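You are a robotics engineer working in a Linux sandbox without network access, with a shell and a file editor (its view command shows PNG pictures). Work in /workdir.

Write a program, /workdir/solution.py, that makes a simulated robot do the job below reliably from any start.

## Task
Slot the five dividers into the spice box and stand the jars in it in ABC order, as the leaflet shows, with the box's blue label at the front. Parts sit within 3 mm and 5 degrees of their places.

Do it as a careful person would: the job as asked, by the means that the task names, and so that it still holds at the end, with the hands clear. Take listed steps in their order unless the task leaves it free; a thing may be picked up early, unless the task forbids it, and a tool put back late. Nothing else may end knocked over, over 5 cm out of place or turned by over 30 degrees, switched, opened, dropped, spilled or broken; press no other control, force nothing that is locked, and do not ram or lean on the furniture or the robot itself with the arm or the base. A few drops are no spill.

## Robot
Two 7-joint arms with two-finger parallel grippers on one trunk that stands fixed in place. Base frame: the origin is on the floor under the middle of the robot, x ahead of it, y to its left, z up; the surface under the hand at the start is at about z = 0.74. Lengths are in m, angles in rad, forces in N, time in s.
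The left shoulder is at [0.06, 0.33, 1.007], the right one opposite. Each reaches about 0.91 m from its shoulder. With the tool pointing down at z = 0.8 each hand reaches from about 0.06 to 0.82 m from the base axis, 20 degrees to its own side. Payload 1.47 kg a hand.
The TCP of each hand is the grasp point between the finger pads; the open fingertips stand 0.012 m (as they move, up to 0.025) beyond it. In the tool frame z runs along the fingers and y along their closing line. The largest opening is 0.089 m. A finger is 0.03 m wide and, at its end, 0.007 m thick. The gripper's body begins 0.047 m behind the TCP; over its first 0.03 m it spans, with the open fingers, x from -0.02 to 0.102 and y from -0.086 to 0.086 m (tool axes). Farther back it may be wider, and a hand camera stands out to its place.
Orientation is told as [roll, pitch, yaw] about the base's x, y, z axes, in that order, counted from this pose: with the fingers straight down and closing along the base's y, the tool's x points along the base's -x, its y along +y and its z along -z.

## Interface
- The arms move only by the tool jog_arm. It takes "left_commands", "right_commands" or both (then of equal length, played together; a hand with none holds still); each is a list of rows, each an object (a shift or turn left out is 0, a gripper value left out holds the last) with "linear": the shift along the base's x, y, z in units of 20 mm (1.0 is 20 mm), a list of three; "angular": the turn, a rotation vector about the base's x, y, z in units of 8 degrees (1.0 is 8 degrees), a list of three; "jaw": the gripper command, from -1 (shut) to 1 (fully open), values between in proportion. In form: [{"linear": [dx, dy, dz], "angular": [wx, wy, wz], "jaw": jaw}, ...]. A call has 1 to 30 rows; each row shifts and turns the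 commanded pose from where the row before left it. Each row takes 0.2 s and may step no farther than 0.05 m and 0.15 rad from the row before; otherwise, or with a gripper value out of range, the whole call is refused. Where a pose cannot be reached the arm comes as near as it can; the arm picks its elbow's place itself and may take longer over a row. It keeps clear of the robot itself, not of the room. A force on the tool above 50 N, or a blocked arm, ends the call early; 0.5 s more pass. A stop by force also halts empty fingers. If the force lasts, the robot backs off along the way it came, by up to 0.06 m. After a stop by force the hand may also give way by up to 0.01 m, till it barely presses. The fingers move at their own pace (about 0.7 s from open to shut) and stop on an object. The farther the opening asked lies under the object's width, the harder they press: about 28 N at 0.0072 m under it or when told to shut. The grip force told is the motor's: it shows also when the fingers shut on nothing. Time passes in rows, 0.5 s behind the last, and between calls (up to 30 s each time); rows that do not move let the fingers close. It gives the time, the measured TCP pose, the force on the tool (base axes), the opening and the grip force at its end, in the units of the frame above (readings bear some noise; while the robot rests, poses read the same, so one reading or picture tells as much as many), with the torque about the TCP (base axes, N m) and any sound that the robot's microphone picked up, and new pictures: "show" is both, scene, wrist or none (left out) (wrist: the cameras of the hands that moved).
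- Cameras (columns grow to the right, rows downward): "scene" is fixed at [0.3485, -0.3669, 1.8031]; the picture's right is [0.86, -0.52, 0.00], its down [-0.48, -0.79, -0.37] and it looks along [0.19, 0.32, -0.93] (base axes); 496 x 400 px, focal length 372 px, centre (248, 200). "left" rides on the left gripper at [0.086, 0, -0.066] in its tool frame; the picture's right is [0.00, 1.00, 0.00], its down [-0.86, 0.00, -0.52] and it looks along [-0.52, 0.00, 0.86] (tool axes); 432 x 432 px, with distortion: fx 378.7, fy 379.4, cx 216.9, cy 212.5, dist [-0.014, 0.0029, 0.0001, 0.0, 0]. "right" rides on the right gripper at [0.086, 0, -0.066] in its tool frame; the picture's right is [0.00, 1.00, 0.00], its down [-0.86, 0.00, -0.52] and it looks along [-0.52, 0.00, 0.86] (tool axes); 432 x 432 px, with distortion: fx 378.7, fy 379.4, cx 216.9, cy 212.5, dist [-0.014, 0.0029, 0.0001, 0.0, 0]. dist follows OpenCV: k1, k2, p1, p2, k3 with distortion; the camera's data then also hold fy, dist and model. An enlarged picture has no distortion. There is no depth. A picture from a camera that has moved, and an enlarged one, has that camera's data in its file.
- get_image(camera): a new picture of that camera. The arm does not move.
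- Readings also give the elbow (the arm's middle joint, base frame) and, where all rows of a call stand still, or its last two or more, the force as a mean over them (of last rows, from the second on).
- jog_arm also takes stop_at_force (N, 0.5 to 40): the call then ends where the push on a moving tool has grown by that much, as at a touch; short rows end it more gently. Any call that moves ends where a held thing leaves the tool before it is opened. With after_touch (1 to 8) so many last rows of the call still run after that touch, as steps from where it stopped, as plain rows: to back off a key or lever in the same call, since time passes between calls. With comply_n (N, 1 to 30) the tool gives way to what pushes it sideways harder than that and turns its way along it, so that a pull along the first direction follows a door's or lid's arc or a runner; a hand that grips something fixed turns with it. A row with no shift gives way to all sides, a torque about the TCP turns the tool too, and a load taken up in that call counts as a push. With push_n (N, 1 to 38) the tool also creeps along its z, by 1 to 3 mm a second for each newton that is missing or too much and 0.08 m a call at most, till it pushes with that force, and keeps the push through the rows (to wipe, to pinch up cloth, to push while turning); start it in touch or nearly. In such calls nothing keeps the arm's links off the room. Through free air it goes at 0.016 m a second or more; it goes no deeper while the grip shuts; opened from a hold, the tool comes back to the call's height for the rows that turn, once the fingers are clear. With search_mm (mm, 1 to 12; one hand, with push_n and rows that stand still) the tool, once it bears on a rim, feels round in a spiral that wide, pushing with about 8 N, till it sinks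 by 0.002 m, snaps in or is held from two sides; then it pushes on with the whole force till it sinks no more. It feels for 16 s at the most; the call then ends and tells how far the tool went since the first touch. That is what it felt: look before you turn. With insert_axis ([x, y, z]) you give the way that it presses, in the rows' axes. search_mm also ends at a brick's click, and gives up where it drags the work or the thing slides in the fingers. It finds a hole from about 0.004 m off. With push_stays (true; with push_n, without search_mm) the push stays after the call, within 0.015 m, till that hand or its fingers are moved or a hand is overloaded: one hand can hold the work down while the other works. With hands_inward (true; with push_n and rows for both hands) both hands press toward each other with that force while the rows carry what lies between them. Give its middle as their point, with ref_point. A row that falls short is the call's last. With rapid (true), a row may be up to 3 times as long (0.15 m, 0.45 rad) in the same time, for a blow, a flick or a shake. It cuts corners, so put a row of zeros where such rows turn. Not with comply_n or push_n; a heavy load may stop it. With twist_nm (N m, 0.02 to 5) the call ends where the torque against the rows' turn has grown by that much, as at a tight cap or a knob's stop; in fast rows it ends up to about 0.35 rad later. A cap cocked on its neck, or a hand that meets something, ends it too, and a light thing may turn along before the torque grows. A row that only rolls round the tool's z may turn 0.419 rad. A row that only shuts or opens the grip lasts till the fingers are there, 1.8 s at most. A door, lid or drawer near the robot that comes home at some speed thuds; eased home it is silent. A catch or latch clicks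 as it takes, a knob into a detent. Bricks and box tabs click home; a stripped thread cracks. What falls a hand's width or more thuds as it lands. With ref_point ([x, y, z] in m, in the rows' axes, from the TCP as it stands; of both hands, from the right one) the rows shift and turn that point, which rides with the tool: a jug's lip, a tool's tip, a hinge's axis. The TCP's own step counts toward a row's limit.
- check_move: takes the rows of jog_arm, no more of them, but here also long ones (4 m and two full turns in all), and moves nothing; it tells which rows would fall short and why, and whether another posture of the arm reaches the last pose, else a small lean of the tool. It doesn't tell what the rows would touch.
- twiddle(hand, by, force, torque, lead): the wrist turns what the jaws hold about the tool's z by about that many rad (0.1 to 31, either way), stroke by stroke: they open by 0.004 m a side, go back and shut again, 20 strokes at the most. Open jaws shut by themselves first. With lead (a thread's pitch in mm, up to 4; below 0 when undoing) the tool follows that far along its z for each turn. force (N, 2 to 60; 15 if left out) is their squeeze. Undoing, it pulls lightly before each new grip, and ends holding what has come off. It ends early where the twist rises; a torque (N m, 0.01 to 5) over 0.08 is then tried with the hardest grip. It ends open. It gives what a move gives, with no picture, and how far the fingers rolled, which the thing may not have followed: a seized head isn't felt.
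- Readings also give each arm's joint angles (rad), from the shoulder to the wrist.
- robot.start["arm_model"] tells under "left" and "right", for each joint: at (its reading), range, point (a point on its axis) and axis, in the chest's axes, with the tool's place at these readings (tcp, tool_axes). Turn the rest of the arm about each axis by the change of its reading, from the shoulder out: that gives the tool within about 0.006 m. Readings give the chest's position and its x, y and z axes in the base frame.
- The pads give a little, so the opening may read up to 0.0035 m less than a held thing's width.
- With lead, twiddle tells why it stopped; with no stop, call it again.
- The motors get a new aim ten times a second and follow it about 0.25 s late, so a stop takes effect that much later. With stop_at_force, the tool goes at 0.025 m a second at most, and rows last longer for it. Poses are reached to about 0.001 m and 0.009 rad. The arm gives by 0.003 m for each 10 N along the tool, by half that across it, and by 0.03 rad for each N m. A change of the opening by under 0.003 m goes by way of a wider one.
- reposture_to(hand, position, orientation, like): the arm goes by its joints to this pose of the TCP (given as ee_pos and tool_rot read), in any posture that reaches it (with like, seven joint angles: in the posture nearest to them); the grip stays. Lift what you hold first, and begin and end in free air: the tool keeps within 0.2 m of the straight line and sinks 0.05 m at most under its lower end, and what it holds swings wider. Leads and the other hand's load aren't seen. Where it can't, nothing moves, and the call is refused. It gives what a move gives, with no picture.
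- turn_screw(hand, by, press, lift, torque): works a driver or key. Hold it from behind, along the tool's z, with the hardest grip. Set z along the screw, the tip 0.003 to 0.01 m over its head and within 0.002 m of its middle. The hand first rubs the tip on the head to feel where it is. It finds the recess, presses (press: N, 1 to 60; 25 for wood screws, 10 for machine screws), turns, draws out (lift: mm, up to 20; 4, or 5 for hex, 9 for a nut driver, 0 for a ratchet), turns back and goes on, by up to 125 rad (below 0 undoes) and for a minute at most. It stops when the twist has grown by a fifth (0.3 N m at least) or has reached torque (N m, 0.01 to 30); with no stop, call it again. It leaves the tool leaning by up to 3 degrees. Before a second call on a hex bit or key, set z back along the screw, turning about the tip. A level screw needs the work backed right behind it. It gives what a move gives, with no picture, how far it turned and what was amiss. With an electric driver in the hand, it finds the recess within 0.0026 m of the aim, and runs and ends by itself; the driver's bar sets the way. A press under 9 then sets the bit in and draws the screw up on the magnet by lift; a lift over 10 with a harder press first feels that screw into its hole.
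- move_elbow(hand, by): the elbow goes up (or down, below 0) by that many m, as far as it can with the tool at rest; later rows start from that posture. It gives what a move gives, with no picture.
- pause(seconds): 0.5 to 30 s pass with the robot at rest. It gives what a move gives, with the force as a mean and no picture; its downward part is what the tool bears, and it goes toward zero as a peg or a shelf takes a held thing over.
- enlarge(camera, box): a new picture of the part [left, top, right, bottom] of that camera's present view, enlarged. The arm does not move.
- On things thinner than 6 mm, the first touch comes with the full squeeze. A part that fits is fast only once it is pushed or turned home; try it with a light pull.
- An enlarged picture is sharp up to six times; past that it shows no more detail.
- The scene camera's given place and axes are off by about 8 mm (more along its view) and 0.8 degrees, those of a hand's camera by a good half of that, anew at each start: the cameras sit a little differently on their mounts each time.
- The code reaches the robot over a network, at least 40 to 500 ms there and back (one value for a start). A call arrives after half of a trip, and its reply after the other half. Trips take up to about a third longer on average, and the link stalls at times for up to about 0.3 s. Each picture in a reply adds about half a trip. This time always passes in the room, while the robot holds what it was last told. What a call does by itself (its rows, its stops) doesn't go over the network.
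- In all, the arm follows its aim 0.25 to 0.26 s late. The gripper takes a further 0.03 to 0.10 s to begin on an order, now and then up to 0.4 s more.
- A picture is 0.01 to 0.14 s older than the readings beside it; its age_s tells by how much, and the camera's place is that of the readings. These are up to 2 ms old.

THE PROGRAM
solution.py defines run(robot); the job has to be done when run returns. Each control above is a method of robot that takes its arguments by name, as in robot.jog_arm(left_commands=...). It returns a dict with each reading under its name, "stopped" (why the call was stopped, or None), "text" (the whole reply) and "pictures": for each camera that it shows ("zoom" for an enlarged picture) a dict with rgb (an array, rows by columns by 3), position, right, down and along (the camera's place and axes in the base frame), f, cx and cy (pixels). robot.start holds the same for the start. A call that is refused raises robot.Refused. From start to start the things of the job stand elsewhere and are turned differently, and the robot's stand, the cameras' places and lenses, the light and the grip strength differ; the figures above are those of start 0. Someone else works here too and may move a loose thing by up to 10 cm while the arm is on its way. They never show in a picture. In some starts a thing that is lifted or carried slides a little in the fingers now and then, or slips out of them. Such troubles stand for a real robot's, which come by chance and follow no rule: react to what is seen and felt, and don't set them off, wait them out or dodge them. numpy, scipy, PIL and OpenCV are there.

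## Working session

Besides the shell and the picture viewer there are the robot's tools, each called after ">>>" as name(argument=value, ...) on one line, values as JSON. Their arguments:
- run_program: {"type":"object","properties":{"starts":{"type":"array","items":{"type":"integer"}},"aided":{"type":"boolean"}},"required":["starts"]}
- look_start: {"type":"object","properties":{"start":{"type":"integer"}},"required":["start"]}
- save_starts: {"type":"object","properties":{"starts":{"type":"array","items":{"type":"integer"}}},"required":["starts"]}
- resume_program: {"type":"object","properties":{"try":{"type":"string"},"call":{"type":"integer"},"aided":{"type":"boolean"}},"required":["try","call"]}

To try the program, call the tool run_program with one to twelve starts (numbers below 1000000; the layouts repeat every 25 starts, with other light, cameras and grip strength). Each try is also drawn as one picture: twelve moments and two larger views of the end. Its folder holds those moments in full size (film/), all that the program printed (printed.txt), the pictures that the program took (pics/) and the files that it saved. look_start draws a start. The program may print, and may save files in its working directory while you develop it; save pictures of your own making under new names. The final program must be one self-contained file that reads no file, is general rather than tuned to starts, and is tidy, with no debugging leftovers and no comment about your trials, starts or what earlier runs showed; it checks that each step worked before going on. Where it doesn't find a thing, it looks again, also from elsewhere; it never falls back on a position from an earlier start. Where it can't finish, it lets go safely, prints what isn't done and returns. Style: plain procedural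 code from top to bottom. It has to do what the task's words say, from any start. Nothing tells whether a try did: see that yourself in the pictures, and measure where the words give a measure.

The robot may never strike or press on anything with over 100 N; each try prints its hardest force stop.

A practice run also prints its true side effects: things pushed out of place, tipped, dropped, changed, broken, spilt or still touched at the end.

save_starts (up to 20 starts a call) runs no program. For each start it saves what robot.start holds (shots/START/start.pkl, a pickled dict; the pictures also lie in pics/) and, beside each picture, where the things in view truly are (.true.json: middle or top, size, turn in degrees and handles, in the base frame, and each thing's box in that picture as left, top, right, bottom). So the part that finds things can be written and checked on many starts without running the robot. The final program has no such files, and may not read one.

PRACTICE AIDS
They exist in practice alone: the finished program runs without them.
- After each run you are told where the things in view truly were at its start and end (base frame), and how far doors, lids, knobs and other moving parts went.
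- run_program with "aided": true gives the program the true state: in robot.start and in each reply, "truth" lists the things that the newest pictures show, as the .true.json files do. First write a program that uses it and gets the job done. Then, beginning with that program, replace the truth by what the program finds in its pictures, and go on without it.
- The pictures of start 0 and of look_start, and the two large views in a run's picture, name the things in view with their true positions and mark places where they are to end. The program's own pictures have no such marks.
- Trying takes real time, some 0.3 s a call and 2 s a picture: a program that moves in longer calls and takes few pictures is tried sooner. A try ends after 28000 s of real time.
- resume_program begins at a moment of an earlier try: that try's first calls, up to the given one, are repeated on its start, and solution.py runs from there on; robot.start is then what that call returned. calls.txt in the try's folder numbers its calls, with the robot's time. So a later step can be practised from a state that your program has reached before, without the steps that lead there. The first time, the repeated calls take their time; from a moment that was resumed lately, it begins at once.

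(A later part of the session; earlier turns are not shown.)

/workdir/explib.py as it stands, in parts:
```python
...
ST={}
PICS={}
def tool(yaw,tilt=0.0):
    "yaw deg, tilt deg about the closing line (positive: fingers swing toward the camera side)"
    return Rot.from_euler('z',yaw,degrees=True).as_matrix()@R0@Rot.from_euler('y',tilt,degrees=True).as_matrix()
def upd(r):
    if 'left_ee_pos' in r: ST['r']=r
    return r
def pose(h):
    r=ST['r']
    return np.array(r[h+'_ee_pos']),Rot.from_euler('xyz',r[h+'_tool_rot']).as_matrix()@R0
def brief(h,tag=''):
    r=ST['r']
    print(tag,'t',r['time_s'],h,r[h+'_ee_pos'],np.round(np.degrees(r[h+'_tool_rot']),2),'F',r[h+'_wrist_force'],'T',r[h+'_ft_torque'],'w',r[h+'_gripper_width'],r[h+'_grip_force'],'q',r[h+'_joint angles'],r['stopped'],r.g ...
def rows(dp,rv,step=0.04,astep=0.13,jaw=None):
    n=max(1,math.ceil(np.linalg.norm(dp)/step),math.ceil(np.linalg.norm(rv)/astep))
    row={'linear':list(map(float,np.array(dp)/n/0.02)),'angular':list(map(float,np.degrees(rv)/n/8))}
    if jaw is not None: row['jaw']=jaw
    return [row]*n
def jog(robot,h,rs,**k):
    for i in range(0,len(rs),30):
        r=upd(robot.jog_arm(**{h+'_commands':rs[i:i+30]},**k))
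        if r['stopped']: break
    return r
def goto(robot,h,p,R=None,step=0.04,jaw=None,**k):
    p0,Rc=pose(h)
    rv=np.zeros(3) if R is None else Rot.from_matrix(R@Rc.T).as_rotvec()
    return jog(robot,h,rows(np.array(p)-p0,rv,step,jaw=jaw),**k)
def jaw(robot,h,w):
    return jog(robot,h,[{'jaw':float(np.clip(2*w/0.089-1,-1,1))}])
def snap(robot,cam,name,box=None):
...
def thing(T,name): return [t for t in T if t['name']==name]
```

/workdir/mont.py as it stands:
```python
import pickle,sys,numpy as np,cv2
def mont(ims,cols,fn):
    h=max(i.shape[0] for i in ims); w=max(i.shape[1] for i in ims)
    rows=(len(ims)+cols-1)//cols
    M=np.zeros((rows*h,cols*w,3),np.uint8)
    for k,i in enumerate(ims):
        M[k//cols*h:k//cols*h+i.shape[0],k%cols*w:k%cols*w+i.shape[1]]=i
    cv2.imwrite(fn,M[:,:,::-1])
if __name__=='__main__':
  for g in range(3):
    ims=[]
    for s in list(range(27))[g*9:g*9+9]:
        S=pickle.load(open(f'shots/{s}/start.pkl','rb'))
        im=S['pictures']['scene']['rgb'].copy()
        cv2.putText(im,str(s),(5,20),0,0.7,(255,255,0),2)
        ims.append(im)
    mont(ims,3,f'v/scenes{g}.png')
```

>>> run_program(starts=[26], aided=true)

```text
start 26: the program ran to its end; ended at 22 s after 22 calls; force stops 0; side effects: none; picture: runs/006_start26/film.png
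truly, at the start (base frame, m): spice box middle [0.62, -0.105, 0.766], turned -88.0 degrees; long divider middle [0.537, -0.399, 0.766], turned -118.0 degrees; long divider middle [0.466, -0.362, 0.766], turned -118.0 degrees; short divider middle [0.431, -0.343, 0.766], turned -118.0 degrees; short divider middle [0.502, -0.38, 0.766], turned -118.0 degrees; short divider middle [0.573, -0.417, 0.766], turned -118.0 degrees; anise jar middle [0.641, 0.243, 0.779], turned 81.0 degrees; basil jar middle [0.759, 0.152, 0.779], turned -36.0 degrees; chilli jar middle [0.481, 0.292, 0.779], turned -140.0 degrees; dill jar middle [0.644, 0.067, 0.779], turned -110.0 degrees; fennel jar middle [0.816, 0.264, 0.779], turned -60.0 degrees; ginger jar middle [0.457, 0.026, 0.779], turned -82.0 degrees; mace jar middle [0.603, 0.355, 0.779], turned -87.0 degrees; nutmeg jar middle [0.474, 0.182, 0.779], turned -65.0 degrees; pepper jar middle [0.712, 0.074, 0.779], turned -104.0 degrees; salt jar middle [0.57, 0.078, 0.779], turned -96.0 degrees
truly, at the end (base frame, m): spice box middle [0.62, -0.105, 0.766], turned -88.0 degrees; long divider middle [0.537, -0.399, 0.766], turned -118.0 degrees; long divider middle [0.466, -0.362, 0.766], turned -118.0 degrees; short divider middle [0.431, -0.343, 0.766], turned -118.0 degrees; short divider middle [0.502, -0.38, 0.766], turned -118.0 degrees; short divider middle [0.573, -0.417, 0.766], turned -118.0 degrees; anise jar middle [0.641, 0.243, 0.779], turned 81.0 degrees; basil jar middle [0.759, 0.152, 0.779], turned -36.0 degrees; chilli jar middle [0.481, 0.292, 0.779], turned -140.0 degrees; dill jar middle [0.644, 0.067, 0.779], turned -110.0 degrees; fennel jar middle [0.816, 0.264, 0.779], turned -60.0 degrees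; ginger jar middle [0.457, 0.026, 0.779], turned -82.0 degrees; mace jar middle [0.603, 0.355, 0.779], turned -87.0 degrees; nutmeg jar middle [0.474, 0.182, 0.779], turned -65.0 degrees; pepper jar middle [0.712, 0.074, 0.779], turned -104.0 degrees; salt jar middle [0.57, 0.078, 0.779], turned -96.0 degrees
 0.089
left_grip_force: 0.1
left_joint angles: [1.257, -0.429, -0.752, 2.189, -0.3, 1.288, -2.503]
left_elbow: [0.0677, 0.4219, 1.2849]
right_ee_pos: [0.6018, -0.1047, 0.9712]
right_tool_rot: [-0.001, 0.351, -0.002]
right_wrist_force: [-0.2, -0.3, -0.7]
right_ft_torque: [0.01, -0.02, 0.01]
right_gripper_width: 0.0889
right_grip_force: 0.1
right_joint angles: [0.445, 0.812, -0.223, 0.833, 0.258, 1.848, -2.848]
right_elbow: [0.291, -0.2337, 1.1703]
right joints allow a turn about the tool's z of: [6.109, -0.175]
chest position: [0.0002, -0.0001, 1.0071]
chest axes: [[1.0, 0.0, 0.0], [0.0, 1.0, 0.0], [0.0, 0.0, 1.0]]
['stopped', 'text', 'time_s', 'left_ee_pos', 'left_tool_rot', 'left_wrist_force', 'left_ft_torque', 'left_gripper_width', 'left_grip_force', 'left_joint angles', 'left_elbow', 'right_ee_pos', 'right_tool_rot', 'right_wrist_force', 'right_ft_torque', 'right_gripper_width', 'right_grip_force', 'right_joint angles', 'right_elbow', "right joints allow a turn about the tool's z of", 'chest position', 'chest axes', 'truth', 'pictures']
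 t 3.4 right [0.6018, -0.1047, 0.9712] [-0.06 20.11 -0.11] F [-0.2, -0.3, -0.7] T [0.01, -0.02, 0.01] w 0.0889 0.1 q [0.445, 0.812, -0.223, 0.833, 0.258, 1.848, -2.848] None None
 t 5.7 right [0.6114, -0.1043, 0.9693] [-0.11 21.77  0.  ] F [0.2, -0.5, 0.0] T [-0.02, -0.02, -0.02] w 0.0889 0.1 q [0.363, 1.021, -0.129, 0.457, 0.234, 2.028, -2.801] None None
 t 7.2 right [0.6135, -0.1047, 0.9675] [-0.11 21.6   0.  ] F [-0.5, 0.7, -0.2] T [-0.01, -0.01, 0.01] w 0.0889 0.0 q [0.358, 1.044, -0.124, 0.421, 0.23, 2.039, -2.8] None None
 t 11.2 right [0.6203, -0.1066, 0.9514] [  0.11  14.9  -90.18] F [0.3, 0.5, 0.0] T [0.0, 0.01, -0.02] w 0.0889 0.1 q [0.614, 0.429, -0.394, 1.581, 0.457, 1.133, -1.501] None None
 t 12.9 right [0.6186, -0.2605, 0.8574] [  0.    15.01 -89.9 ] F [-0.2, -0.1, -0.5] T [-0.02, 0.0, 0.0] w 0.0889 0.0 q [0.415, 0.464, -0.436, 1.806, 0.553, 0.983, -1.881] None None
 t 15.8 right [0.5013, -0.3816, 0.9717] [   0.23    0.4  -118.09] F [-0.3, 0.2, 0.7] T [0.01, 0.01, 0.01] w 0.0889 0.0 q [0.52, -0.108, -0.616, 2.128, -0.065, 1.1, -1.145] None None
 t 17.4 right [0.5044, -0.3804, 0.8704] [  -0.17   -0.34 -118.09] F [0.2, -0.2, -0.2] T [0.01, 0.02, 0.05] w 0.0889 0.1 q [0.499, 0.073, -0.614, 2.265, 0.054, 0.822, -1.234] None None
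 t 21.0 right [0.5008, -0.3794, 0.9208] [  0.23  -0.29 -27.62] F [-0.6, 0.2, 0.3] T [0.04, -0.01, -0.02] w 0.0889 0.0 q [0.456, -0.044, -0.562, 2.222, -0.026, 0.949, -2.752] None None
```

```bash
cd /workdir; head -c 2500 runs/006_start26/printed.txt | cut -c1-900; cat runs/006_start26/calls.txt | cut -c1-200 | head -8; cat > show.py <<'E'
import sys,cv2
from mont import mont
d=sys.argv[1]; cols=int(sys.argv[2]); sc=float(sys.argv[3])
mont([cv2.resize(cv2.imread(f'{d}/{n}.png')[:,:,::-1],None,fx=sc,fy=sc,interpolation=cv2.INTER_CUBIC) for n in sys.argv[4:]],cols,'v/a.png')
E
python3 show.py runs/006_start26 4 1 a0 a1z a2z a3 a3z a4 a5 a6
```

```text
{'stopped': None, 'text': 'right hand would fall short: row 10, 11, 12, 13, 14 (row 10: the arm is stretched; short by 0.019 m and 0.0 rad; no clear posture reaches the last pose from here)', 'right hand would fall short': 'row 10, 11, 12, 13, 14 (row 10: the arm is stretched; short by 0.019 m and 0.0 rad; no clear posture reaches the last pose from here)', 'truth': [{'name': 'spice box', 'centre': [0.62, -0.105, 0.766], 'size': [0.247, 0.189, 0.052], 'yaw': -88.0, 'tilt': 0, 'foot_top_z': [0.74, 0.792]}, {'name': 'long divider', 'centre': [0.537, -0.399, 0.766], 'size': [0.233, 0.005, 0.04], 'yaw': -118.0, 'tilt': 0, 'foot_top_z': [0.746, 0.786]}, {'name': 'long divider', 'centre': [0.466, -0.362, 0.766], 'size': [0.233, 0.005, 0.04], 'yaw': -118.0, 'tilt': 0, 'foot_top_z': [0.746, 0.786]}, {'name': 'short divider', 'centre': [0.431, -0.343, 0.766], 'size': [0.175, 0.005, 0.04], 'yaw': 
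1 0.1 s check_move
2 0.3 s check_move
3 0.6 s check_move
4 3.4 s jog_arm
5 3.6 s get_image
6 5.7 s jog_arm
7 5.9 s get_image
8 6.2 s enlarge
```

View /workdir/v/a.png

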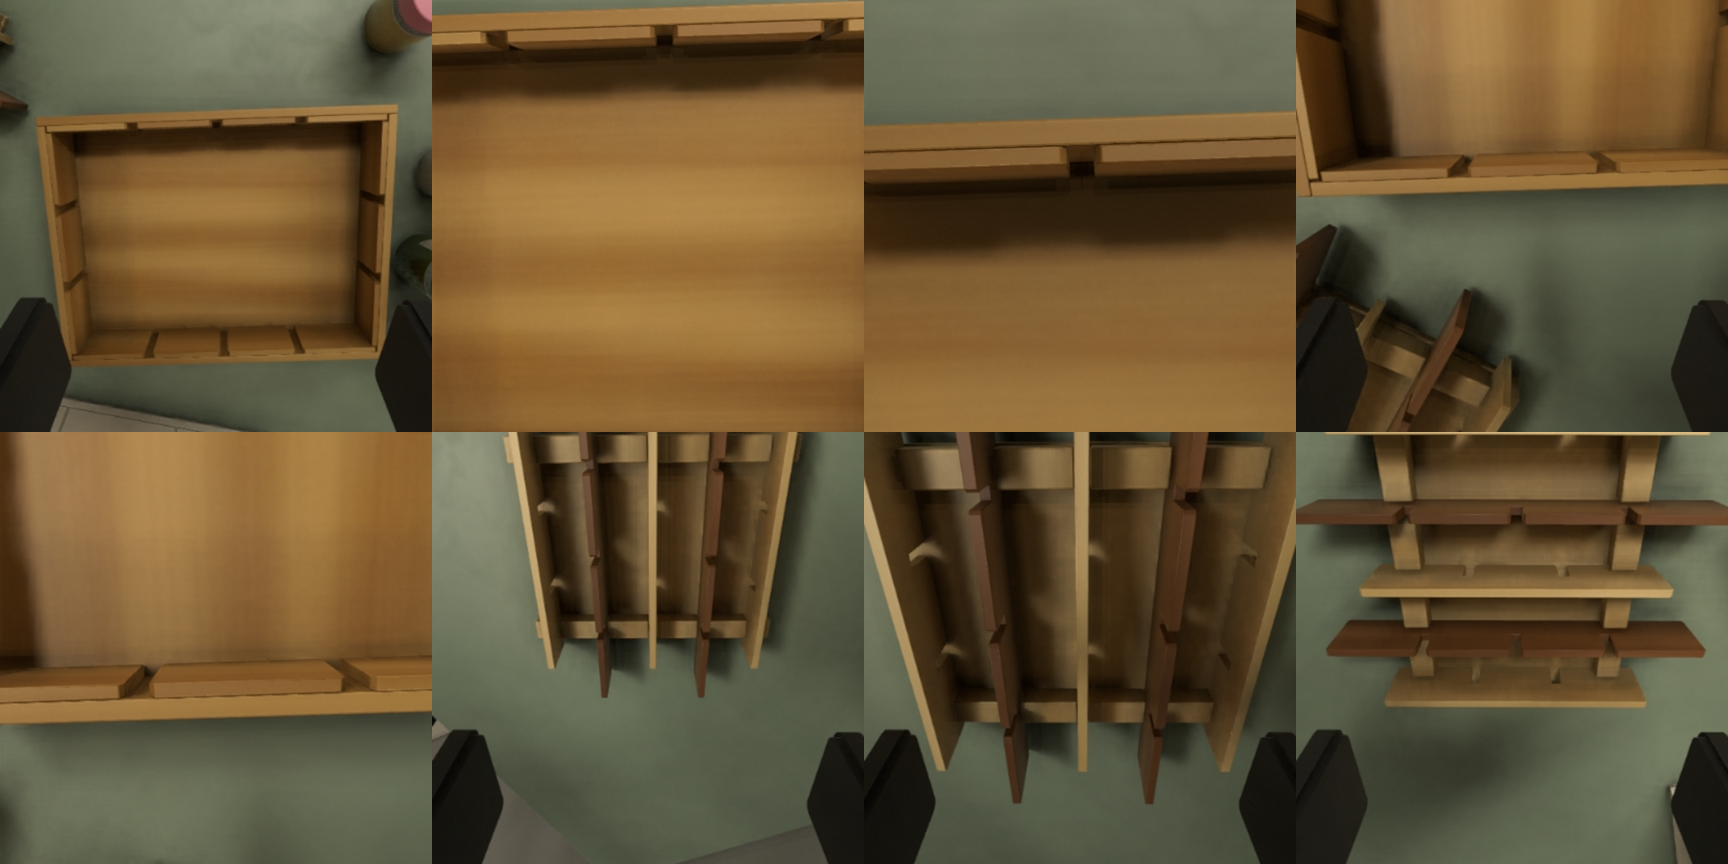

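```bash
cd /workdir; cat > e2.py <<'E'
def run(robot):
    upd(robot.start); T=robot.start['truth']
    b=thing(T,'spice box')[0]; c=np.array(b['centre']); y=b['yaw']
    h='right'
    a=np.radians(y); u=np.array([np.cos(a),np.sin(a),0]); v=np.array([-np.sin(a),np.cos(a),0])
    g=c-v*0.0895+u*0.029
    goto(robot,h,[g[0],g[1],0.88],tool(y),jaw=-0.2); brief(h)
    for i in range(3):
        upd(robot.pause(seconds=0.5)); brief(h)
    goto(robot,h,[g[0],g[1],0.778],tool(y),stop_at_force=5); brief(h)
    upd(robot.pause(seconds=1)); brief(h)
    jaw(robot,h,0); brief(h)
    upd(robot.pause(seconds=1)); brief(h)
    jog(robot,h,rows([-0.08,-0.0,0],np.zeros(3),0.005),stop_at_force=15); brief(h,'drag')
    snap(robot,'scene','s0')
    jog(robot,h,rows([0,0,0.02],np.zeros(3),0.005),stop_at_force=15); brief(h,'lift')
    upd(robot.pause(seconds=2)); brief(h)
    p=snap(robot,'scene','s1'); print(thing(p['truth'],'spice box'))
    jog(robot,h,rows([0,0,0.05],np.zeros(3),0.005),stop_at_force=15); brief(h,'lift')
    upd(robot.pause(seconds=2)); brief(h)
    p=snap(robot,'scene','s2'); print(thing(p['truth'],'spice box'))
    jog(robot,h,rows([0,0,0],np.array([0,0,-0.7]),0.005,0.05)); brief(h,'turn')
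    jog(robot,h,rows([0,0,-0.07],np.zeros(3),0.005),stop_at_force=15); brief(h,'down')
    jaw(robot,h,0.035); brief(h)
    jog(robot,h,rows([0,0,0.15],np.zeros(3))); brief(h,'up')
    p=snap(robot,'scene','s3'); print(thing(p['truth'],'spice box'))
E
cat explib.py e2.py > solution.py
```

```text
(no output)
```

>>> run_program(starts=[26], aided=true)

```text
start 26: the program ran to its end; ended at 41 s after 21 calls; force stops 0; side effects: none; picture: runs/007_start26/film.png
truly, at the start (base frame, m): spice box middle [0.62, -0.105, 0.766], turned -88.0 degrees; long divider middle [0.537, -0.399, 0.766], turned -118.0 degrees; long divider middle [0.466, -0.362, 0.766], turned -118.0 degrees; short divider middle [0.431, -0.343, 0.766], turned -118.0 degrees; short divider middle [0.502, -0.38, 0.766], turned -118.0 degrees; short divider middle [0.573, -0.417, 0.766], turned -118.0 degrees; anise jar middle [0.641, 0.243, 0.779], turned 81.0 degrees; basil jar middle [0.759, 0.152, 0.779], turned -36.0 degrees; chilli jar middle [0.481, 0.292, 0.779], turned -140.0 degrees; dill jar middle [0.644, 0.067, 0.779], turned -110.0 degrees; fennel jar middle [0.816, 0.264, 0.779], turned -60.0 degrees; ginger jar middle [0.457, 0.026, 0.779], turned -82.0 degrees; mace jar middle [0.603, 0.355, 0.779], turned -87.0 degrees; nutmeg jar middle [0.474, 0.182, 0.779], turned -65.0 degrees; pepper jar middle [0.712, 0.074, 0.779], turned -104.0 degrees; salt jar middle [0.57, 0.078, 0.779], turned -96.0 degrees
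truly, at the end (base frame, m): spice box middle [0.544, -0.165, 0.788], turned -128.0 degrees; long divider middle [0.537, -0.399, 0.766], turned -118.0 degrees; long divider middle [0.466, -0.358, 0.776], turned -119.0 degrees; short divider middle [0.431, -0.343, 0.766], turned -118.0 degrees; short divider middle [0.503, -0.381, 0.768], turned -118.0 degrees; short divider middle [0.573, -0.418, 0.766], turned -118.0 degrees; anise jar middle [0.641, 0.243, 0.779], turned 81.0 degrees; basil jar middle [0.759, 0.152, 0.779], turned -36.0 degrees; chilli jar middle [0.481, 0.292, 0.779], turned -140.0 degrees; dill jar middle [0.644, 0.067, 0.779], turned -110.0 degrees; fennel jar middle [0.816, 0.264, 0.779], turned -60.0 degrees; ginger jar middle [0.432, 0.037, 0.779], turned -105.0 degrees; mace jar middle [0.603, 0.355, 0.779], turned -87.0 degrees; nutmeg jar middle [0.474, 0.182, 0.779], turned -65.0 degrees; pepper jar middle [0.712, 0.074, 0.779], turned -104.0 degrees; salt jar middle [0.57, 0.078, 0.779], turned -96.0 degrees
 28.1 q [0.607, 0.415, -0.223, 2.098, 0.143, 0.637, -1.318] None None
 t 16.5 right [0.53, -0.1391, 0.7803] [  0.4   -0.17 -88.01] F [2.6, 0.2, 0.0] T [0.13, -0.09, 0.09] w 0.0101 27.4 q [0.607, 0.415, -0.223, 2.098, 0.143, 0.637, -1.318] None None
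drag t 20.4 right [0.4537, -0.1361, 0.78] [  0.52   0.11 -88.29] F [5.4, -1.1, 4.3] T [0.25, 0.04, 0.0] w 0.0101 28.1 q [0.679, 0.236, -0.215, 2.37, 0.093, 0.534, -1.208] None None
lift t 22.5 right [0.4494, -0.1372, 0.7961] [ -0.4   -0.23 -87.89] F [-0.1, -0.7, -6.4] T [-0.24, 0.57, 0.01] w 0.0101 27.9 q [0.681, 0.19, -0.218, 2.367, 0.07, 0.597, -1.199] None None
 t 25.2 right [0.4495, -0.1373, 0.7962] [ -0.4   -0.23 -87.89] F [0.2, 0.8, -6.1] T [-0.2, 0.53, 0.01] w 0.0101 27.9 q [0.681, 0.19, -0.218, 2.367, 0.07, 0.599, -1.199] None None
[{'name': 'spice box', 'centre': [0.538, -0.103, 0.78], 'size': [0.247, 0.189, 0.052], 'yaw': -88.0, 'tilt': 1, 'foot_top_z': [0.752, 0.808]}]
lift t 28.3 right [0.4499, -0.1366, 0.8464] [ -0.11  -0.17 -88.01] F [0.3, 0.2, -6.1] T [-0.21, 0.52, 0.0] w 0.0101 27.8 q [0.684, 0.072, -0.223, 2.337, 0.019, 0.738, -1.157] None None
 t 31.1 right [0.4495, -0.1367, 0.8465] [ -0.11  -0.29 -88.01] F [0.4, -0.3, -5.8] T [-0.21, 0.57, 0.0] w 0.0101 28.2 q [0.684, 0.072, -0.223, 2.337, 0.017, 0.74, -1.157] None None
[{'name': 'spice box', 'centre': [0.538, -0.103, 0.831], 'size': [0.247, 0.189, 0.052], 'yaw': -88.0, 'tilt': 1, 'foot_top_z': [0.803, 0.859]}]
turn t 35.1 right [0.4501, -0.1368, 0.8467] [  -0.23    0.   -127.83] F [-0.2, 0.2, -5.6] T [0.17, 0.58, 0.01] w 0.0101 28.2 q [0.689, 0.072, -0.232, 2.337, 0.028, 0.738, -0.473] None None
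down t 38.3 right [0.4519, -0.1359, 0.8055] [   2.18    1.09 -127.71] F [-0.1, 0.4, -1.7] T [0.11, 0.24, 0.08] w 0.0101 28.2 q [0.691, 0.154, -0.22, 2.393, 0.014, 0.564, -0.45] stopped in row 12 (right hand): the force on the tool changed by as much as was asked; the commanded pose now lies on the row's line, as far along as the tool got None
 t 39.4 right [0.4518, -0.136, 0.8046] [   1.6     0.69 -127.71] F [1.4, -0.8, 0.7] T [-0.01, 0.01, -0.01] w 0.0346 0.3 q [0.688, 0.162, -0.218, 2.382, 0.026, 0.578, -0.463] None None
up t 40.9 right [0.4504, -0.1369, 0.9549] [   1.38    1.03 -127.71] F [0.2, 0.2, -0.1] T [-0.02, 0.02, 0.01] w 0.0346 0.1 q [0.677, -0.119, -0.204, 2.211, -0.045, 1.021, -0.415] None None
[{'name': 'spice box', 'centre': [0.544, -0.165, 0.788], 'size': [0.247, 0.189, 0.052], 'yaw': -128.0, 'tilt': 11, 'foot_top_z': [0.738, 0.838]}]
```

```bash
cd /workdir; head -7 runs/007_start26/printed.txt | cut -c1-300
```

```text
 t 3.1 right [0.5335, -0.1377, 0.8817] [  0.     0.17 -88.01] F [-0.3, -0.3, -0.7] T [0.01, -0.03, 0.01] w 0.0354 0.1 q [0.597, 0.236, -0.223, 2.009, 0.07, 0.902, -1.271] None None
 t 4.4 right [0.5333, -0.138, 0.8819] [  0.     0.17 -88.01] F [0.1, -0.6, -0.5] T [-0.02, 0.01, 0.01] w 0.0354 0.1 q [0.597, 0.234, -0.223, 2.012, 0.07, 0.901, -1.271] None None
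 t 5.6 right [0.5333, -0.1379, 0.8819] [  0.     0.17 -88.01] F [-0.7, -0.1, 0.3] T [0.0, -0.03, -0.01] w 0.0354 0.0 q [0.597, 0.234, -0.223, 2.011, 0.07, 0.901, -1.271] None None
 t 6.8 right [0.5333, -0.138, 0.8819] [  0.     0.17 -88.01] F [-0.2, -0.4, 0.2] T [-0.01, -0.02, -0.01] w 0.0354 0.1 q [0.597, 0.234, -0.223, 2.011, 0.07, 0.901, -1.271] None None
 t 11.7 right [0.5288, -0.1394, 0.7797] [  0.23  -0.11 -88.12] F [-0.5, -0.6, -0.3] T [0.03, 0.01, 0.0] w 0.0354 0.0 q [0.607, 0.414, -0.223, 2.098, 0.145, 0.641, -1.319] None None
 t 13.5 right [0.5291, -0.1394, 0.7796] [  0.23  -0.11 -88.01] F [-0.1, -0.6, 0.1] T [-0.01, -0.01, -0.02] w 0.0354 0.0 q [0.607, 0.415, -0.223, 2.098, 0.143, 0.639, -1.319] None None
 t 14.8 right [0.53, -0.1391, 0.7803] [  0.4   -0.11 -88.01] F [2.3, -0.8, 0.9] T [0.16, -0.02, 0.11] w 0.0101 28.1 q [0.607, 0.415, -0.223, 2.098, 0.143, 0.637, -1.318] None None
```

View /workdir/runs/007_start26/film.png

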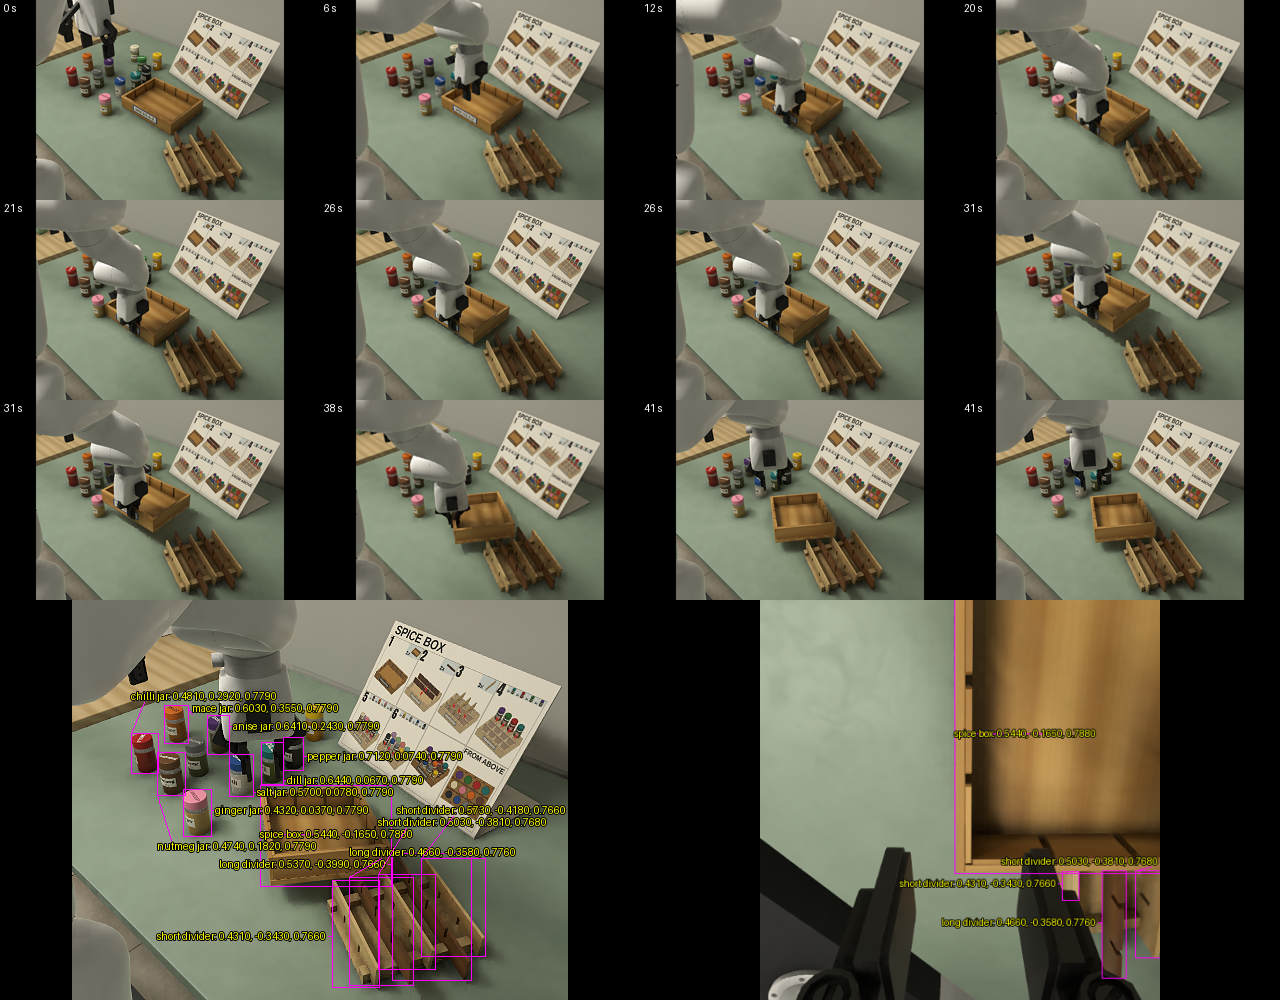

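```bash
cd /workdir; cat > e3.py <<'E'
def err(h,p,R,tag):
    p0,Rc=pose(h)
    print(tag,'e',np.round((p0-p)*1000,1),np.round(np.degrees(Rot.from_matrix(Rc@R.T).as_rotvec()),2),'t',ST['r']['time_s'])
def run(robot):
    upd(robot.start); T=robot.start['truth']
    b=thing(T,'spice box')[0]; c=np.array(b['centre']); y=b['yaw']
    h='right'
    for k,(p,R) in enumerate([(np.array([0.6,-0.1,0.85]),tool(-88)),(np.array([0.65,-0.05,0.85]),tool(-178))]):
        goto(robot,h,p+[0,0,0.05],R); err(h,p+[0,0,0.05],R,'far')
        goto(robot,h,p,R); err(h,p,R,'down')
        for i in range(4):
            goto(robot,h,p,R); err(h,p,R,'corr')
        for i in range(6):
            jog(robot,h,rows([0,0,-0.004],np.zeros(3)),stop_at_force=3); p=p-[0,0,0.004]; err(h,p,R,'step')
        for i in range(5):
            jog(robot,h,rows([0.0003,0,0],np.zeros(3))); p=p+[0.0003,0,0]; err(h,p,R,'xstep')
        for i in range(5):
            jog(robot,h,rows([0,0.0003,0],np.zeros(3))); p=p+[0,0.0003,0]; err(h,p,R,'ystep')
        for i in range(5):
            jog(robot,h,rows([0,-0.0003,0],np.zeros(3))); p=p+[0,-0.0003,0]; err(h,p,R,'-ystep')
    k=0
    def view(yaw,tilt,target,dist):
        nonlocal k
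        R=tool(yaw,tilt); along=R@np.array([-0.517,0,0.856])
        p=np.array(target)-along*dist-R@np.array([0.086,0,-0.066])
        goto(robot,h,p,R); err(h,p,R,'view'); snap(robot,h,'c%d'%k); k+=1
    t=[c[0],c[1],0.78]
    view(-180,25,t,0.33)
    view(-135,10,t,0.33)
    view(-90,20,t,0.33)
    view(-45,0,t,0.33)
    view(0,0,t,0.33)
    view(0,15,t,0.29)
    view(0,-25,t,0.30)
    view(0,-25,[0.85,-0.1,0.85],0.55)
    view(0,-10,[0.713,-0.102,0.78],0.2)
    snap(robot,h,'g0',[156,150,276,270])
    view(-90,0,[0.62,-0.22,0.78],0.2)
    snap(robot,h,'g1',[126,120,306,300])
    d=np.array(thing(T,'short divider')[1]['centre']); y=thing(T,'short divider')[1]['yaw']
    view(y,20,d,0.30)
    view(y+90,-20,d,0.30)
    snap(robot,h,'r0',[126,120,306,300])
    view(y+90,0,d,0.30)
E
cat explib.py e3.py > solution.py
```

```text
(no output)
```

>>> run_program(starts=[26], aided=true)

```text
start 26: the program ran to its end; ended at 90 s after 83 calls; force stops 0; side effects: none; picture: runs/008_start26/film.png
truly, at the start (base frame, m): spice box middle [0.62, -0.105, 0.766], turned -88.0 degrees; long divider middle [0.537, -0.399, 0.766], turned -118.0 degrees; long divider middle [0.466, -0.362, 0.766], turned -118.0 degrees; short divider middle [0.431, -0.343, 0.766], turned -118.0 degrees; short divider middle [0.502, -0.38, 0.766], turned -118.0 degrees; short divider middle [0.573, -0.417, 0.766], turned -118.0 degrees; anise jar middle [0.641, 0.243, 0.779], turned 81.0 degrees; basil jar middle [0.759, 0.152, 0.779], turned -36.0 degrees; chilli jar middle [0.481, 0.292, 0.779], turned -140.0 degrees; dill jar middle [0.644, 0.067, 0.779], turned -110.0 degrees; fennel jar middle [0.816, 0.264, 0.779], turned -60.0 degrees; ginger jar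 middle [0.457, 0.026, 0.779], turned -82.0 degrees; mace jar middle [0.603, 0.355, 0.779], turned -87.0 degrees; nutmeg jar middle [0.474, 0.182, 0.779], turned -65.0 degrees; pepper jar middle [0.712, 0.074, 0.779], turned -104.0 degrees; salt jar middle [0.57, 0.078, 0.779], turned -96.0 degrees
truly, at the end (base frame, m): spice box middle [0.62, -0.105, 0.766], turned -88.0 degrees; long divider middle [0.537, -0.399, 0.766], turned -118.0 degrees; long divider middle [0.466, -0.362, 0.766], turned -118.0 degrees; short divider middle [0.431, -0.343, 0.766], turned -118.0 degrees; short divider middle [0.502, -0.38, 0.766], turned -118.0 degrees; short divider middle [0.573, -0.417, 0.766], turned -118.0 degrees; anise jar middle [0.641, 0.243, 0.779], turned 81.0 degrees; basil jar middle [0.759, 0.152, 0.779], turned -36.0 degrees; chilli jar middle [0.481, 0.292, 0.779], turned -140.0 degrees; dill jar middle [0.644, 0.067, 0.779], turned -110.0 degrees; fennel jar middle [0.816, 0.264, 0.779], turned -60.0 degrees; ginger jar middle [0.457, 0.026, 0.779], turned -82.0 degrees; mace jar middle [0.603, 0.355, 0.779], turned -87.0 degrees; nutmeg jar middle [0.474, 0.182, 0.779], turned -65.0 degrees; pepper jar middle [0.712, 0.074, 0.779], turned -104.0 degrees; salt jar middle [0.57, 0.078, 0.779], turned -96.0 degrees
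tep e [ 0.3 -0.7 -0.6] [-0.12  0.28 -0.18] t 20.1
ystep e [ 0.3 -1.  -0.7] [-0.12  0.28 -0.18] t 21.0
ystep e [ 0.3 -1.4 -0.7] [-0.12  0.28 -0.18] t 21.9
ystep e [ 0.8 -1.2 -0.7] [-0.12  0.28 -0.18] t 22.9
-ystep e [ 0.9 -1.  -1.4] [-0.12  0.28 -0.18] t 23.9
-ystep e [ 0.8 -0.7 -1.5] [-0.12  0.28 -0.18] t 24.9
-ystep e [ 0.9 -2.  -1.6] [-0.12  0.28 -0.18] t 25.8
-ystep e [ 0.8 -0.2 -1.7] [-0.12  0.28 -0.18] t 26.7
-ystep e [ 0.1 -0.6 -1.4] [-0.12  0.28 -0.18] t 27.6
far e [0.6 0.  0.1] [-0.11 -0.12 -0.02] t 31.0
down e [0.3 0.5 0.8] [0.   0.   0.21] t 32.1
corr e [-0.5 -0.4 -1.7] [-0.11 -0.06  0.21] t 33.0
corr e [0.2 0.2 0.5] [-0.11 -0.12 -0.3 ] t 33.9
corr e [0.1 0.4 0.4] [0.28 0.3  0.21] t 34.8
corr e [ 0.5 -0.5  0. ] [-0.05 -0.12 -0.3 ] t 35.8
step e [ 0.3 -0.4  0.5] [-0.06 -0.   -0.3 ] t 36.7
step e [-0.9  0.6  0. ] [-0.06 -0.   -0.3 ] t 37.6
step e [-0.8  0.6  1.2] [-0.06 -0.   -0.3 ] t 38.5
step e [-0.9  0.3  1.3] [ 0.   -0.11 -0.3 ] t 39.5
step e [ 0.2 -0.1 -0.2] [-0.06 -0.   -0.3 ] t 40.5
step e [-0.8  1.1  0.7] [-0.06 -0.   -0.3 ] t 41.5
xstep e [-1.1  1.   0.7] [-0.06 -0.   -0.3 ] t 42.4
xstep e [-1.4  1.   0.6] [-0.06 -0.   -0.3 ] t 43.3
xstep e [-0.4  0.9  0.2] [-0.06 -0.   -0.3 ] t 44.2
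xstep e [0.2 0.1 0.5] [-0.06 -0.   -0.3 ] t 45.1
xstep e [-0.2  0.1  0.5] [-0.06 -0.   -0.3 ] t 46.0
ystep e [-0.2 -0.2  0.5] [-0.06 -0.   -0.3 ] t 47.0
ystep e [-0.2 -0.4  0.5] [-0.06 -0.   -0.3 ] t 47.9
ystep e [-0.2 -0.7 -0.7] [-0.06 -0.   -0.3 ] t 48.8
ystep e [-1.1 -0.2 -0.8] [-0.06 -0.   -0.3 ] t 49.7
ystep e [-1.1 -0.5 -0.7] [-0.06 -0.   -0.3 ] t 50.7
-ystep e [-0.3 -1.3 -0.7] [-0.06 -0.   -0.3 ] t 51.6
-ystep e [-0.4 -0.9 -0.7] [-0.06 -0.   -0.3 ] t 52.5
-ystep e [-0.2 -0.2  0.5] [-0.06 -0.   -0.3 ] t 53.4
-ystep e [-0.3  0.   0.4] [-0.06 -0.   -0.3 ] t 54.3
-ystep e [-0.3  0.3  0.4] [-0.06 -0.   -0.3 ] t 55.2
view e [ 2.5  0.6 -0.4] [0.26 0.02 0.03] t 57.1
view e [-3.9  0.6  0.8] [-0.42 -0.14  0.11] t 59.5
view e [ 0.7 -3.  -0.3] [ 0.11 -0.16  0.16] t 62.0
view e [1.4 0.2 0.5] [ 0.04  0.28 -0.26] t 64.5
view e [-0.3  0.9 -0.9] [ 0.11  0.11 -0.  ] t 66.9
view e [ 1.3 -2.9  1.6] [ 0.11 -0.33 -0.03] t 68.5
view e [-1.3  3.7 -1.8] [-0.31  0.02  0.14] t 70.8
view e [-0.4 -3.2  2.1] [-0.16  0.13 -0.07] t 73.0
view e [ 1.4  1.4 -0.5] [ 0.28 -0.2  -0.24] t 76.4
view e [-0.4  1.6 -2.3] [0.11 0.11 0.33] t 81.1
view e [-0.  -0.6 -1.8] [ 0.2  -0.23  0.28] t 83.9
view e [ 0.5 -1.6  1.4] [-0.09 -0.4  -0.44] t 87.5
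view e [-2.3  1.7  1.2] [-0.15  0.21  0.04] t 89.6
```

```bash
cd /workdir; head -19 runs/008_start26/printed.txt | cut -c1-200; python3 show.py runs/008_start26 4 1 c0 c1 c2 c3 c4 c5 c6 c7 g0 g1 c10 r0
```

```text
far e [ 1.5 -0.7  2.3] [ 0.11  0.   -0.24] t 3.0
down e [-3.  -0.6 -1.2] [ 0.11  0.   -0.01] t 4.3
corr e [ 0.4  0.8 -0.2] [ 0.11  0.   -0.01] t 5.2
corr e [ 0.5 -0.3 -0.8] [-0.57 -0.02  0.51] t 6.1
corr e [0.2 0.8 1.5] [ 0.29 -0.1  -0.18] t 7.0
corr e [-0.4  0.2 -1.1] [-0.12  0.28 -0.18] t 8.1
step e [ 0.3 -1.2 -0.8] [-0.12  0.28 -0.18] t 9.0
step e [ 0.3 -1.4 -0.9] [-0.12  0.28 -0.18] t 10.0
step e [ 0.3 -1.3 -1.4] [-0.12  0.28 -0.18] t 10.9
step e [ 0.8 -1.1 -1.9] [-0.12  0.28 -0.18] t 11.8
step e [ 0.  -0.1 -0.7] [-0.12  0.28 -0.18] t 12.7
step e [ 0.4 -0.3 -2. ] [-0.12  0.28 -0.18] t 13.6
xstep e [ 0.2 -0.2 -1.7] [-0.12  0.28 -0.18] t 14.6
xstep e [-0.1 -0.2 -1.7] [-0.12  0.28 -0.18] t 15.5
xstep e [-0.4 -0.2 -1.8] [-0.12  0.28 -0.18] t 16.4
xstep e [-0.7 -0.2 -1.7] [-0.12  0.28 -0.18] t 17.4
xstep e [-1.  -0.2 -1.7] [-0.12  0.28 -0.18] t 18.3
ystep e [ 0.3 -0.4 -1.4] [-0.12  0.28 -0.18] t 19.2
ystep e [ 0.3 -0.7 -0.6] [-0.12  0.28 -0.18] t 20.1
```

View /workdir/v/a.png

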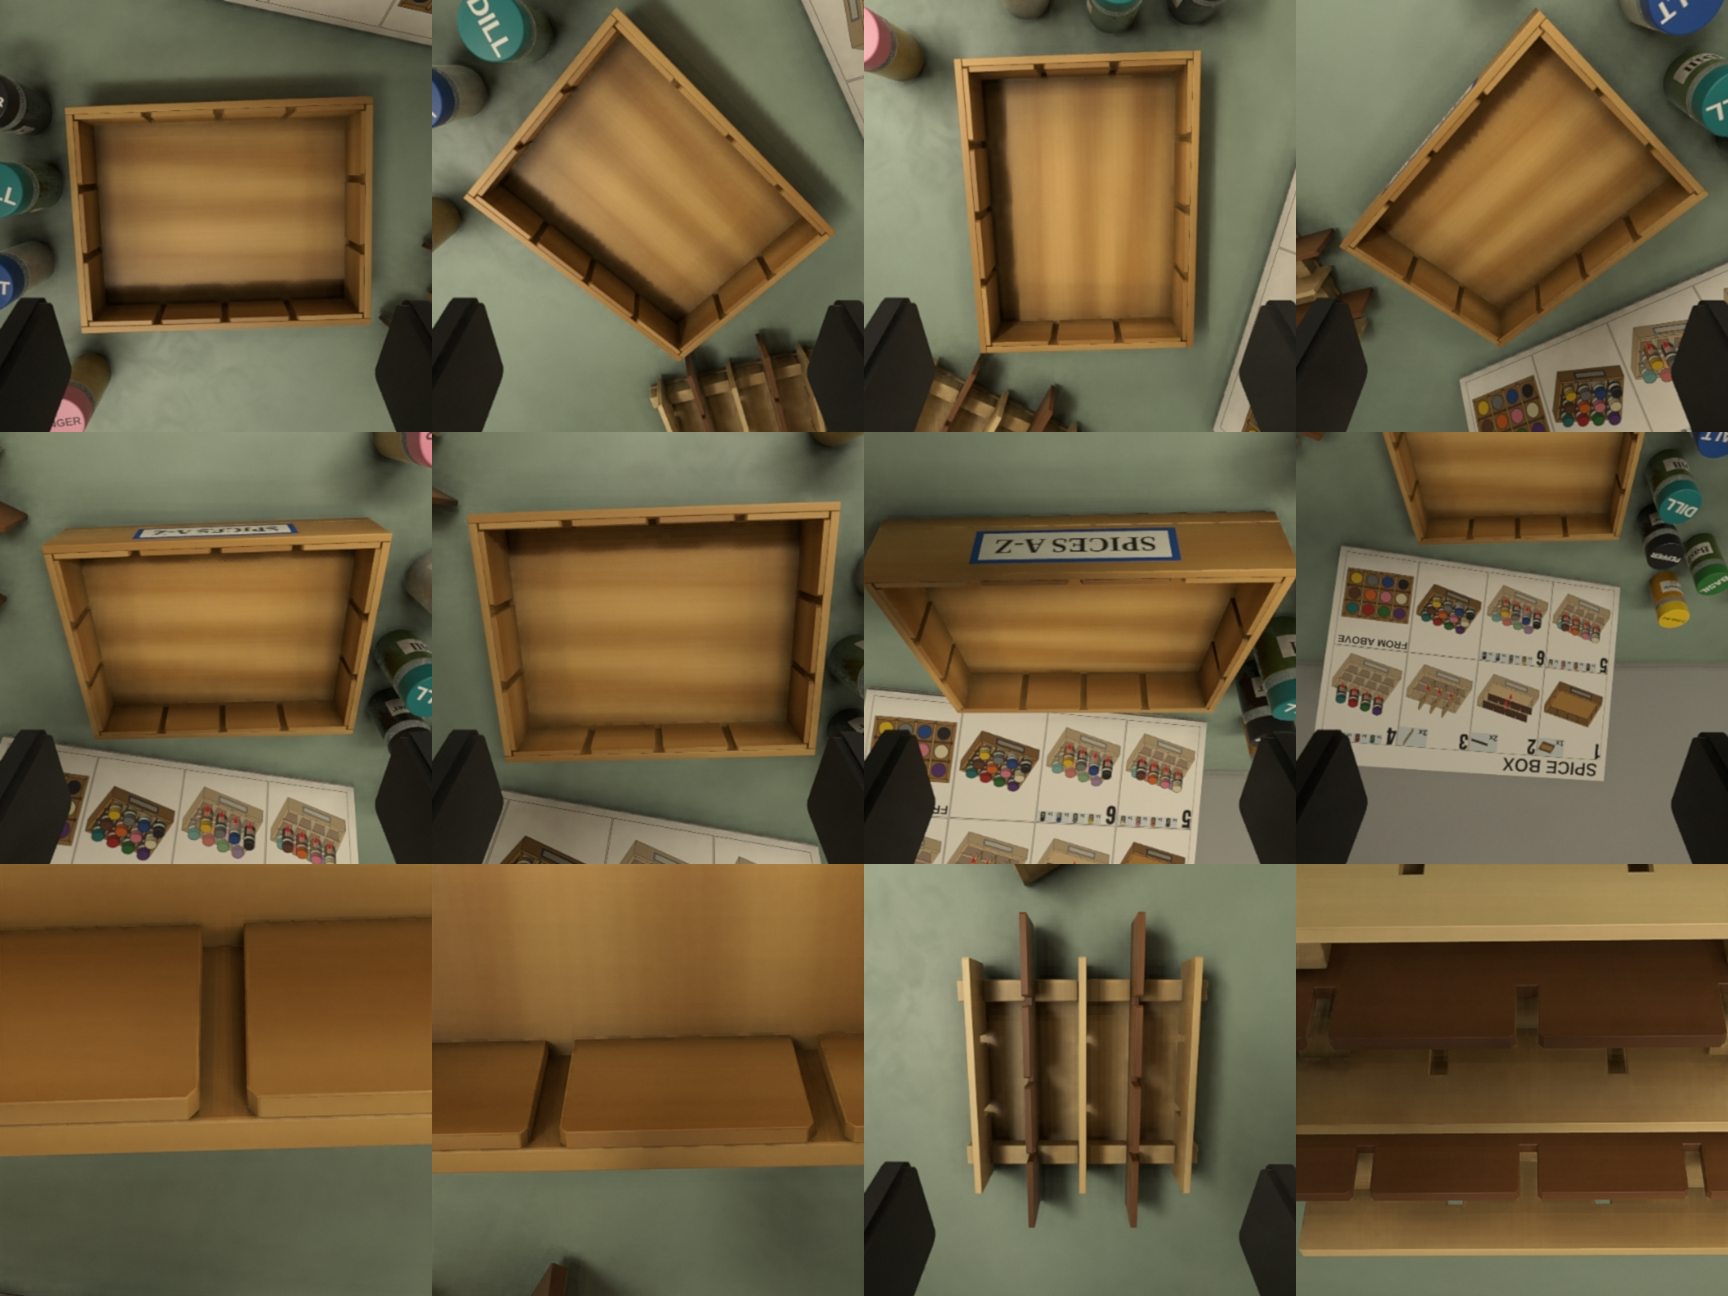

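```bash
cd /workdir; cat > e4.py <<'E'
def run(robot):
    upd(robot.start); T=robot.start['truth']
    h='right'
    goto(robot,h,[0.6,-0.1,0.9],tool(-88))
    goto(robot,h,[0.6,-0.16,0.84],tool(-88))
    k=0
    for d,rv,n in [([0,0,0],[0,0,0],2),([0.0003,0,0],[0,0,0],12),([-0.0003,0,0],[0,0,0],8),([0,0,0],[0,0,0.002],10),([0,0,-0.002],[0,0,0],6)]:
        for i in range(n):
            r=jog(robot,h,rows(d,np.array(rv)),show='wrist')
            p=r['pictures'][h]; p['state']={k:v for k,v in r.items() if k not in('pictures','text')}; p['cmd']=(d,rv)
            PICS[k]=p; k+=1
    pickle.dump(PICS,open('pics.pkl','wb'))
E
cat explib.py e4.py > solution.py
```

```text
(no output)
```

>>> run_program(starts=[26])

```text
start 26: the program crashed; ended at 0 s after 0 calls; force stops 0; side effects: none; picture: runs/009_start26/film.png
truly, at the start (base frame, m): spice box middle [0.62, -0.105, 0.766], turned -88.0 degrees; long divider middle [0.537, -0.399, 0.766], turned -118.0 degrees; long divider middle [0.466, -0.362, 0.766], turned -118.0 degrees; short divider middle [0.431, -0.343, 0.766], turned -118.0 degrees; short divider middle [0.502, -0.38, 0.766], turned -118.0 degrees; short divider middle [0.573, -0.417, 0.766], turned -118.0 degrees; anise jar middle [0.641, 0.243, 0.779], turned 81.0 degrees; basil jar middle [0.759, 0.152, 0.779], turned -36.0 degrees; chilli jar middle [0.481, 0.292, 0.779], turned -140.0 degrees; dill jar middle [0.644, 0.067, 0.779], turned -110.0 degrees; fennel jar middle [0.816, 0.264, 0.779], turned -60.0 degrees; ginger jar middle [0.457, 0.026, 0.779], turned -82.0 degrees; mace jar middle [0.603, 0.355, 0.779], turned -87.0 degrees; nutmeg jar middle [0.474, 0.182, 0.779], turned -65.0 degrees; pepper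 jar middle [0.712, 0.074, 0.779], turned -104.0 degrees; salt jar middle [0.57, 0.078, 0.779], turned -96.0 degrees
truly, at the end (base frame, m): spice box middle [0.62, -0.105, 0.766], turned -88.0 degrees; long divider middle [0.537, -0.399, 0.766], turned -118.0 degrees; long divider middle [0.466, -0.362, 0.766], turned -118.0 degrees; short divider middle [0.431, -0.343, 0.766], turned -118.0 degrees; short divider middle [0.502, -0.38, 0.766], turned -118.0 degrees; short divider middle [0.573, -0.417, 0.766], turned -118.0 degrees; anise jar middle [0.641, 0.243, 0.779], turned 81.0 degrees; basil jar middle [0.759, 0.152, 0.779], turned -36.0 degrees; chilli jar middle [0.481, 0.292, 0.779], turned -140.0 degrees; dill jar middle [0.644, 0.067, 0.779], turned -110.0 degrees; fennel jar middle [0.816, 0.264, 0.779], turned -60.0 degrees; ginger jar middle [0.457, 0.026, 0.779], turned -82.0 degrees; mace jar middle [0.603, 0.355, 0.779], turned -87.0 degrees; nutmeg jar middle [0.474, 0.182, 0.779], turned -65.0 degrees; pepper jar middle [0.712, 0.074, 0.779], turned -104.0 degrees; salt jar middle [0.57, 0.078, 0.779], turned -96.0 degrees
Traceback (most recent call last):
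  File "solution.py", line 46, in run
    upd(robot.start); T=robot.start['truth']
                        ~~~~~~~~~~~^^^^^^^^^
KeyError: 'truth'
```

>>> run_program(starts=[26], aided=true)

```text
start 26: the program ran to its end; ended at 43 s after 40 calls; force stops 0; side effects: none; picture: runs/010_start26/film.png
truly, at the start (base frame, m): spice box middle [0.62, -0.105, 0.766], turned -88.0 degrees; long divider middle [0.537, -0.399, 0.766], turned -118.0 degrees; long divider middle [0.466, -0.362, 0.766], turned -118.0 degrees; short divider middle [0.431, -0.343, 0.766], turned -118.0 degrees; short divider middle [0.502, -0.38, 0.766], turned -118.0 degrees; short divider middle [0.573, -0.417, 0.766], turned -118.0 degrees; anise jar middle [0.641, 0.243, 0.779], turned 81.0 degrees; basil jar middle [0.759, 0.152, 0.779], turned -36.0 degrees; chilli jar middle [0.481, 0.292, 0.779], turned -140.0 degrees; dill jar middle [0.644, 0.067, 0.779], turned -110.0 degrees; fennel jar middle [0.816, 0.264, 0.779], turned -60.0 degrees; ginger jar middle [0.457, 0.026, 0.779], turned -82.0 degrees; mace jar middle [0.603, 0.355, 0.779], turned -87.0 degrees; nutmeg jar middle [0.474, 0.182, 0.779], turned -65.0 degrees; pepper jar middle [0.712, 0.074, 0.779], turned -104.0 degrees; salt jar middle [0.57, 0.078, 0.779], turned -96.0 degrees
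truly, at the end (base frame, m): spice box middle [0.62, -0.105, 0.766], turned -88.0 degrees; long divider middle [0.537, -0.399, 0.766], turned -118.0 degrees; long divider middle [0.466, -0.362, 0.766], turned -118.0 degrees; short divider middle [0.431, -0.343, 0.766], turned -118.0 degrees; short divider middle [0.502, -0.38, 0.766], turned -118.0 degrees; short divider middle [0.573, -0.417, 0.766], turned -118.0 degrees; anise jar middle [0.641, 0.243, 0.779], turned 81.0 degrees; basil jar middle [0.759, 0.152, 0.779], turned -36.0 degrees; chilli jar middle [0.481, 0.292, 0.779], turned -140.0 degrees; dill jar middle [0.644, 0.067, 0.779], turned -110.0 degrees; fennel jar middle [0.816, 0.264, 0.779], turned -60.0 degrees; ginger jar middle [0.457, 0.026, 0.779], turned -82.0 degrees; mace jar middle [0.603, 0.355, 0.779], turned -87.0 degrees; nutmeg jar middle [0.474, 0.182, 0.779], turned -65.0 degrees; pepper jar middle [0.712, 0.074, 0.779], turned -104.0 degrees; salt jar middle [0.57, 0.078, 0.779], turned -96.0 degrees
```

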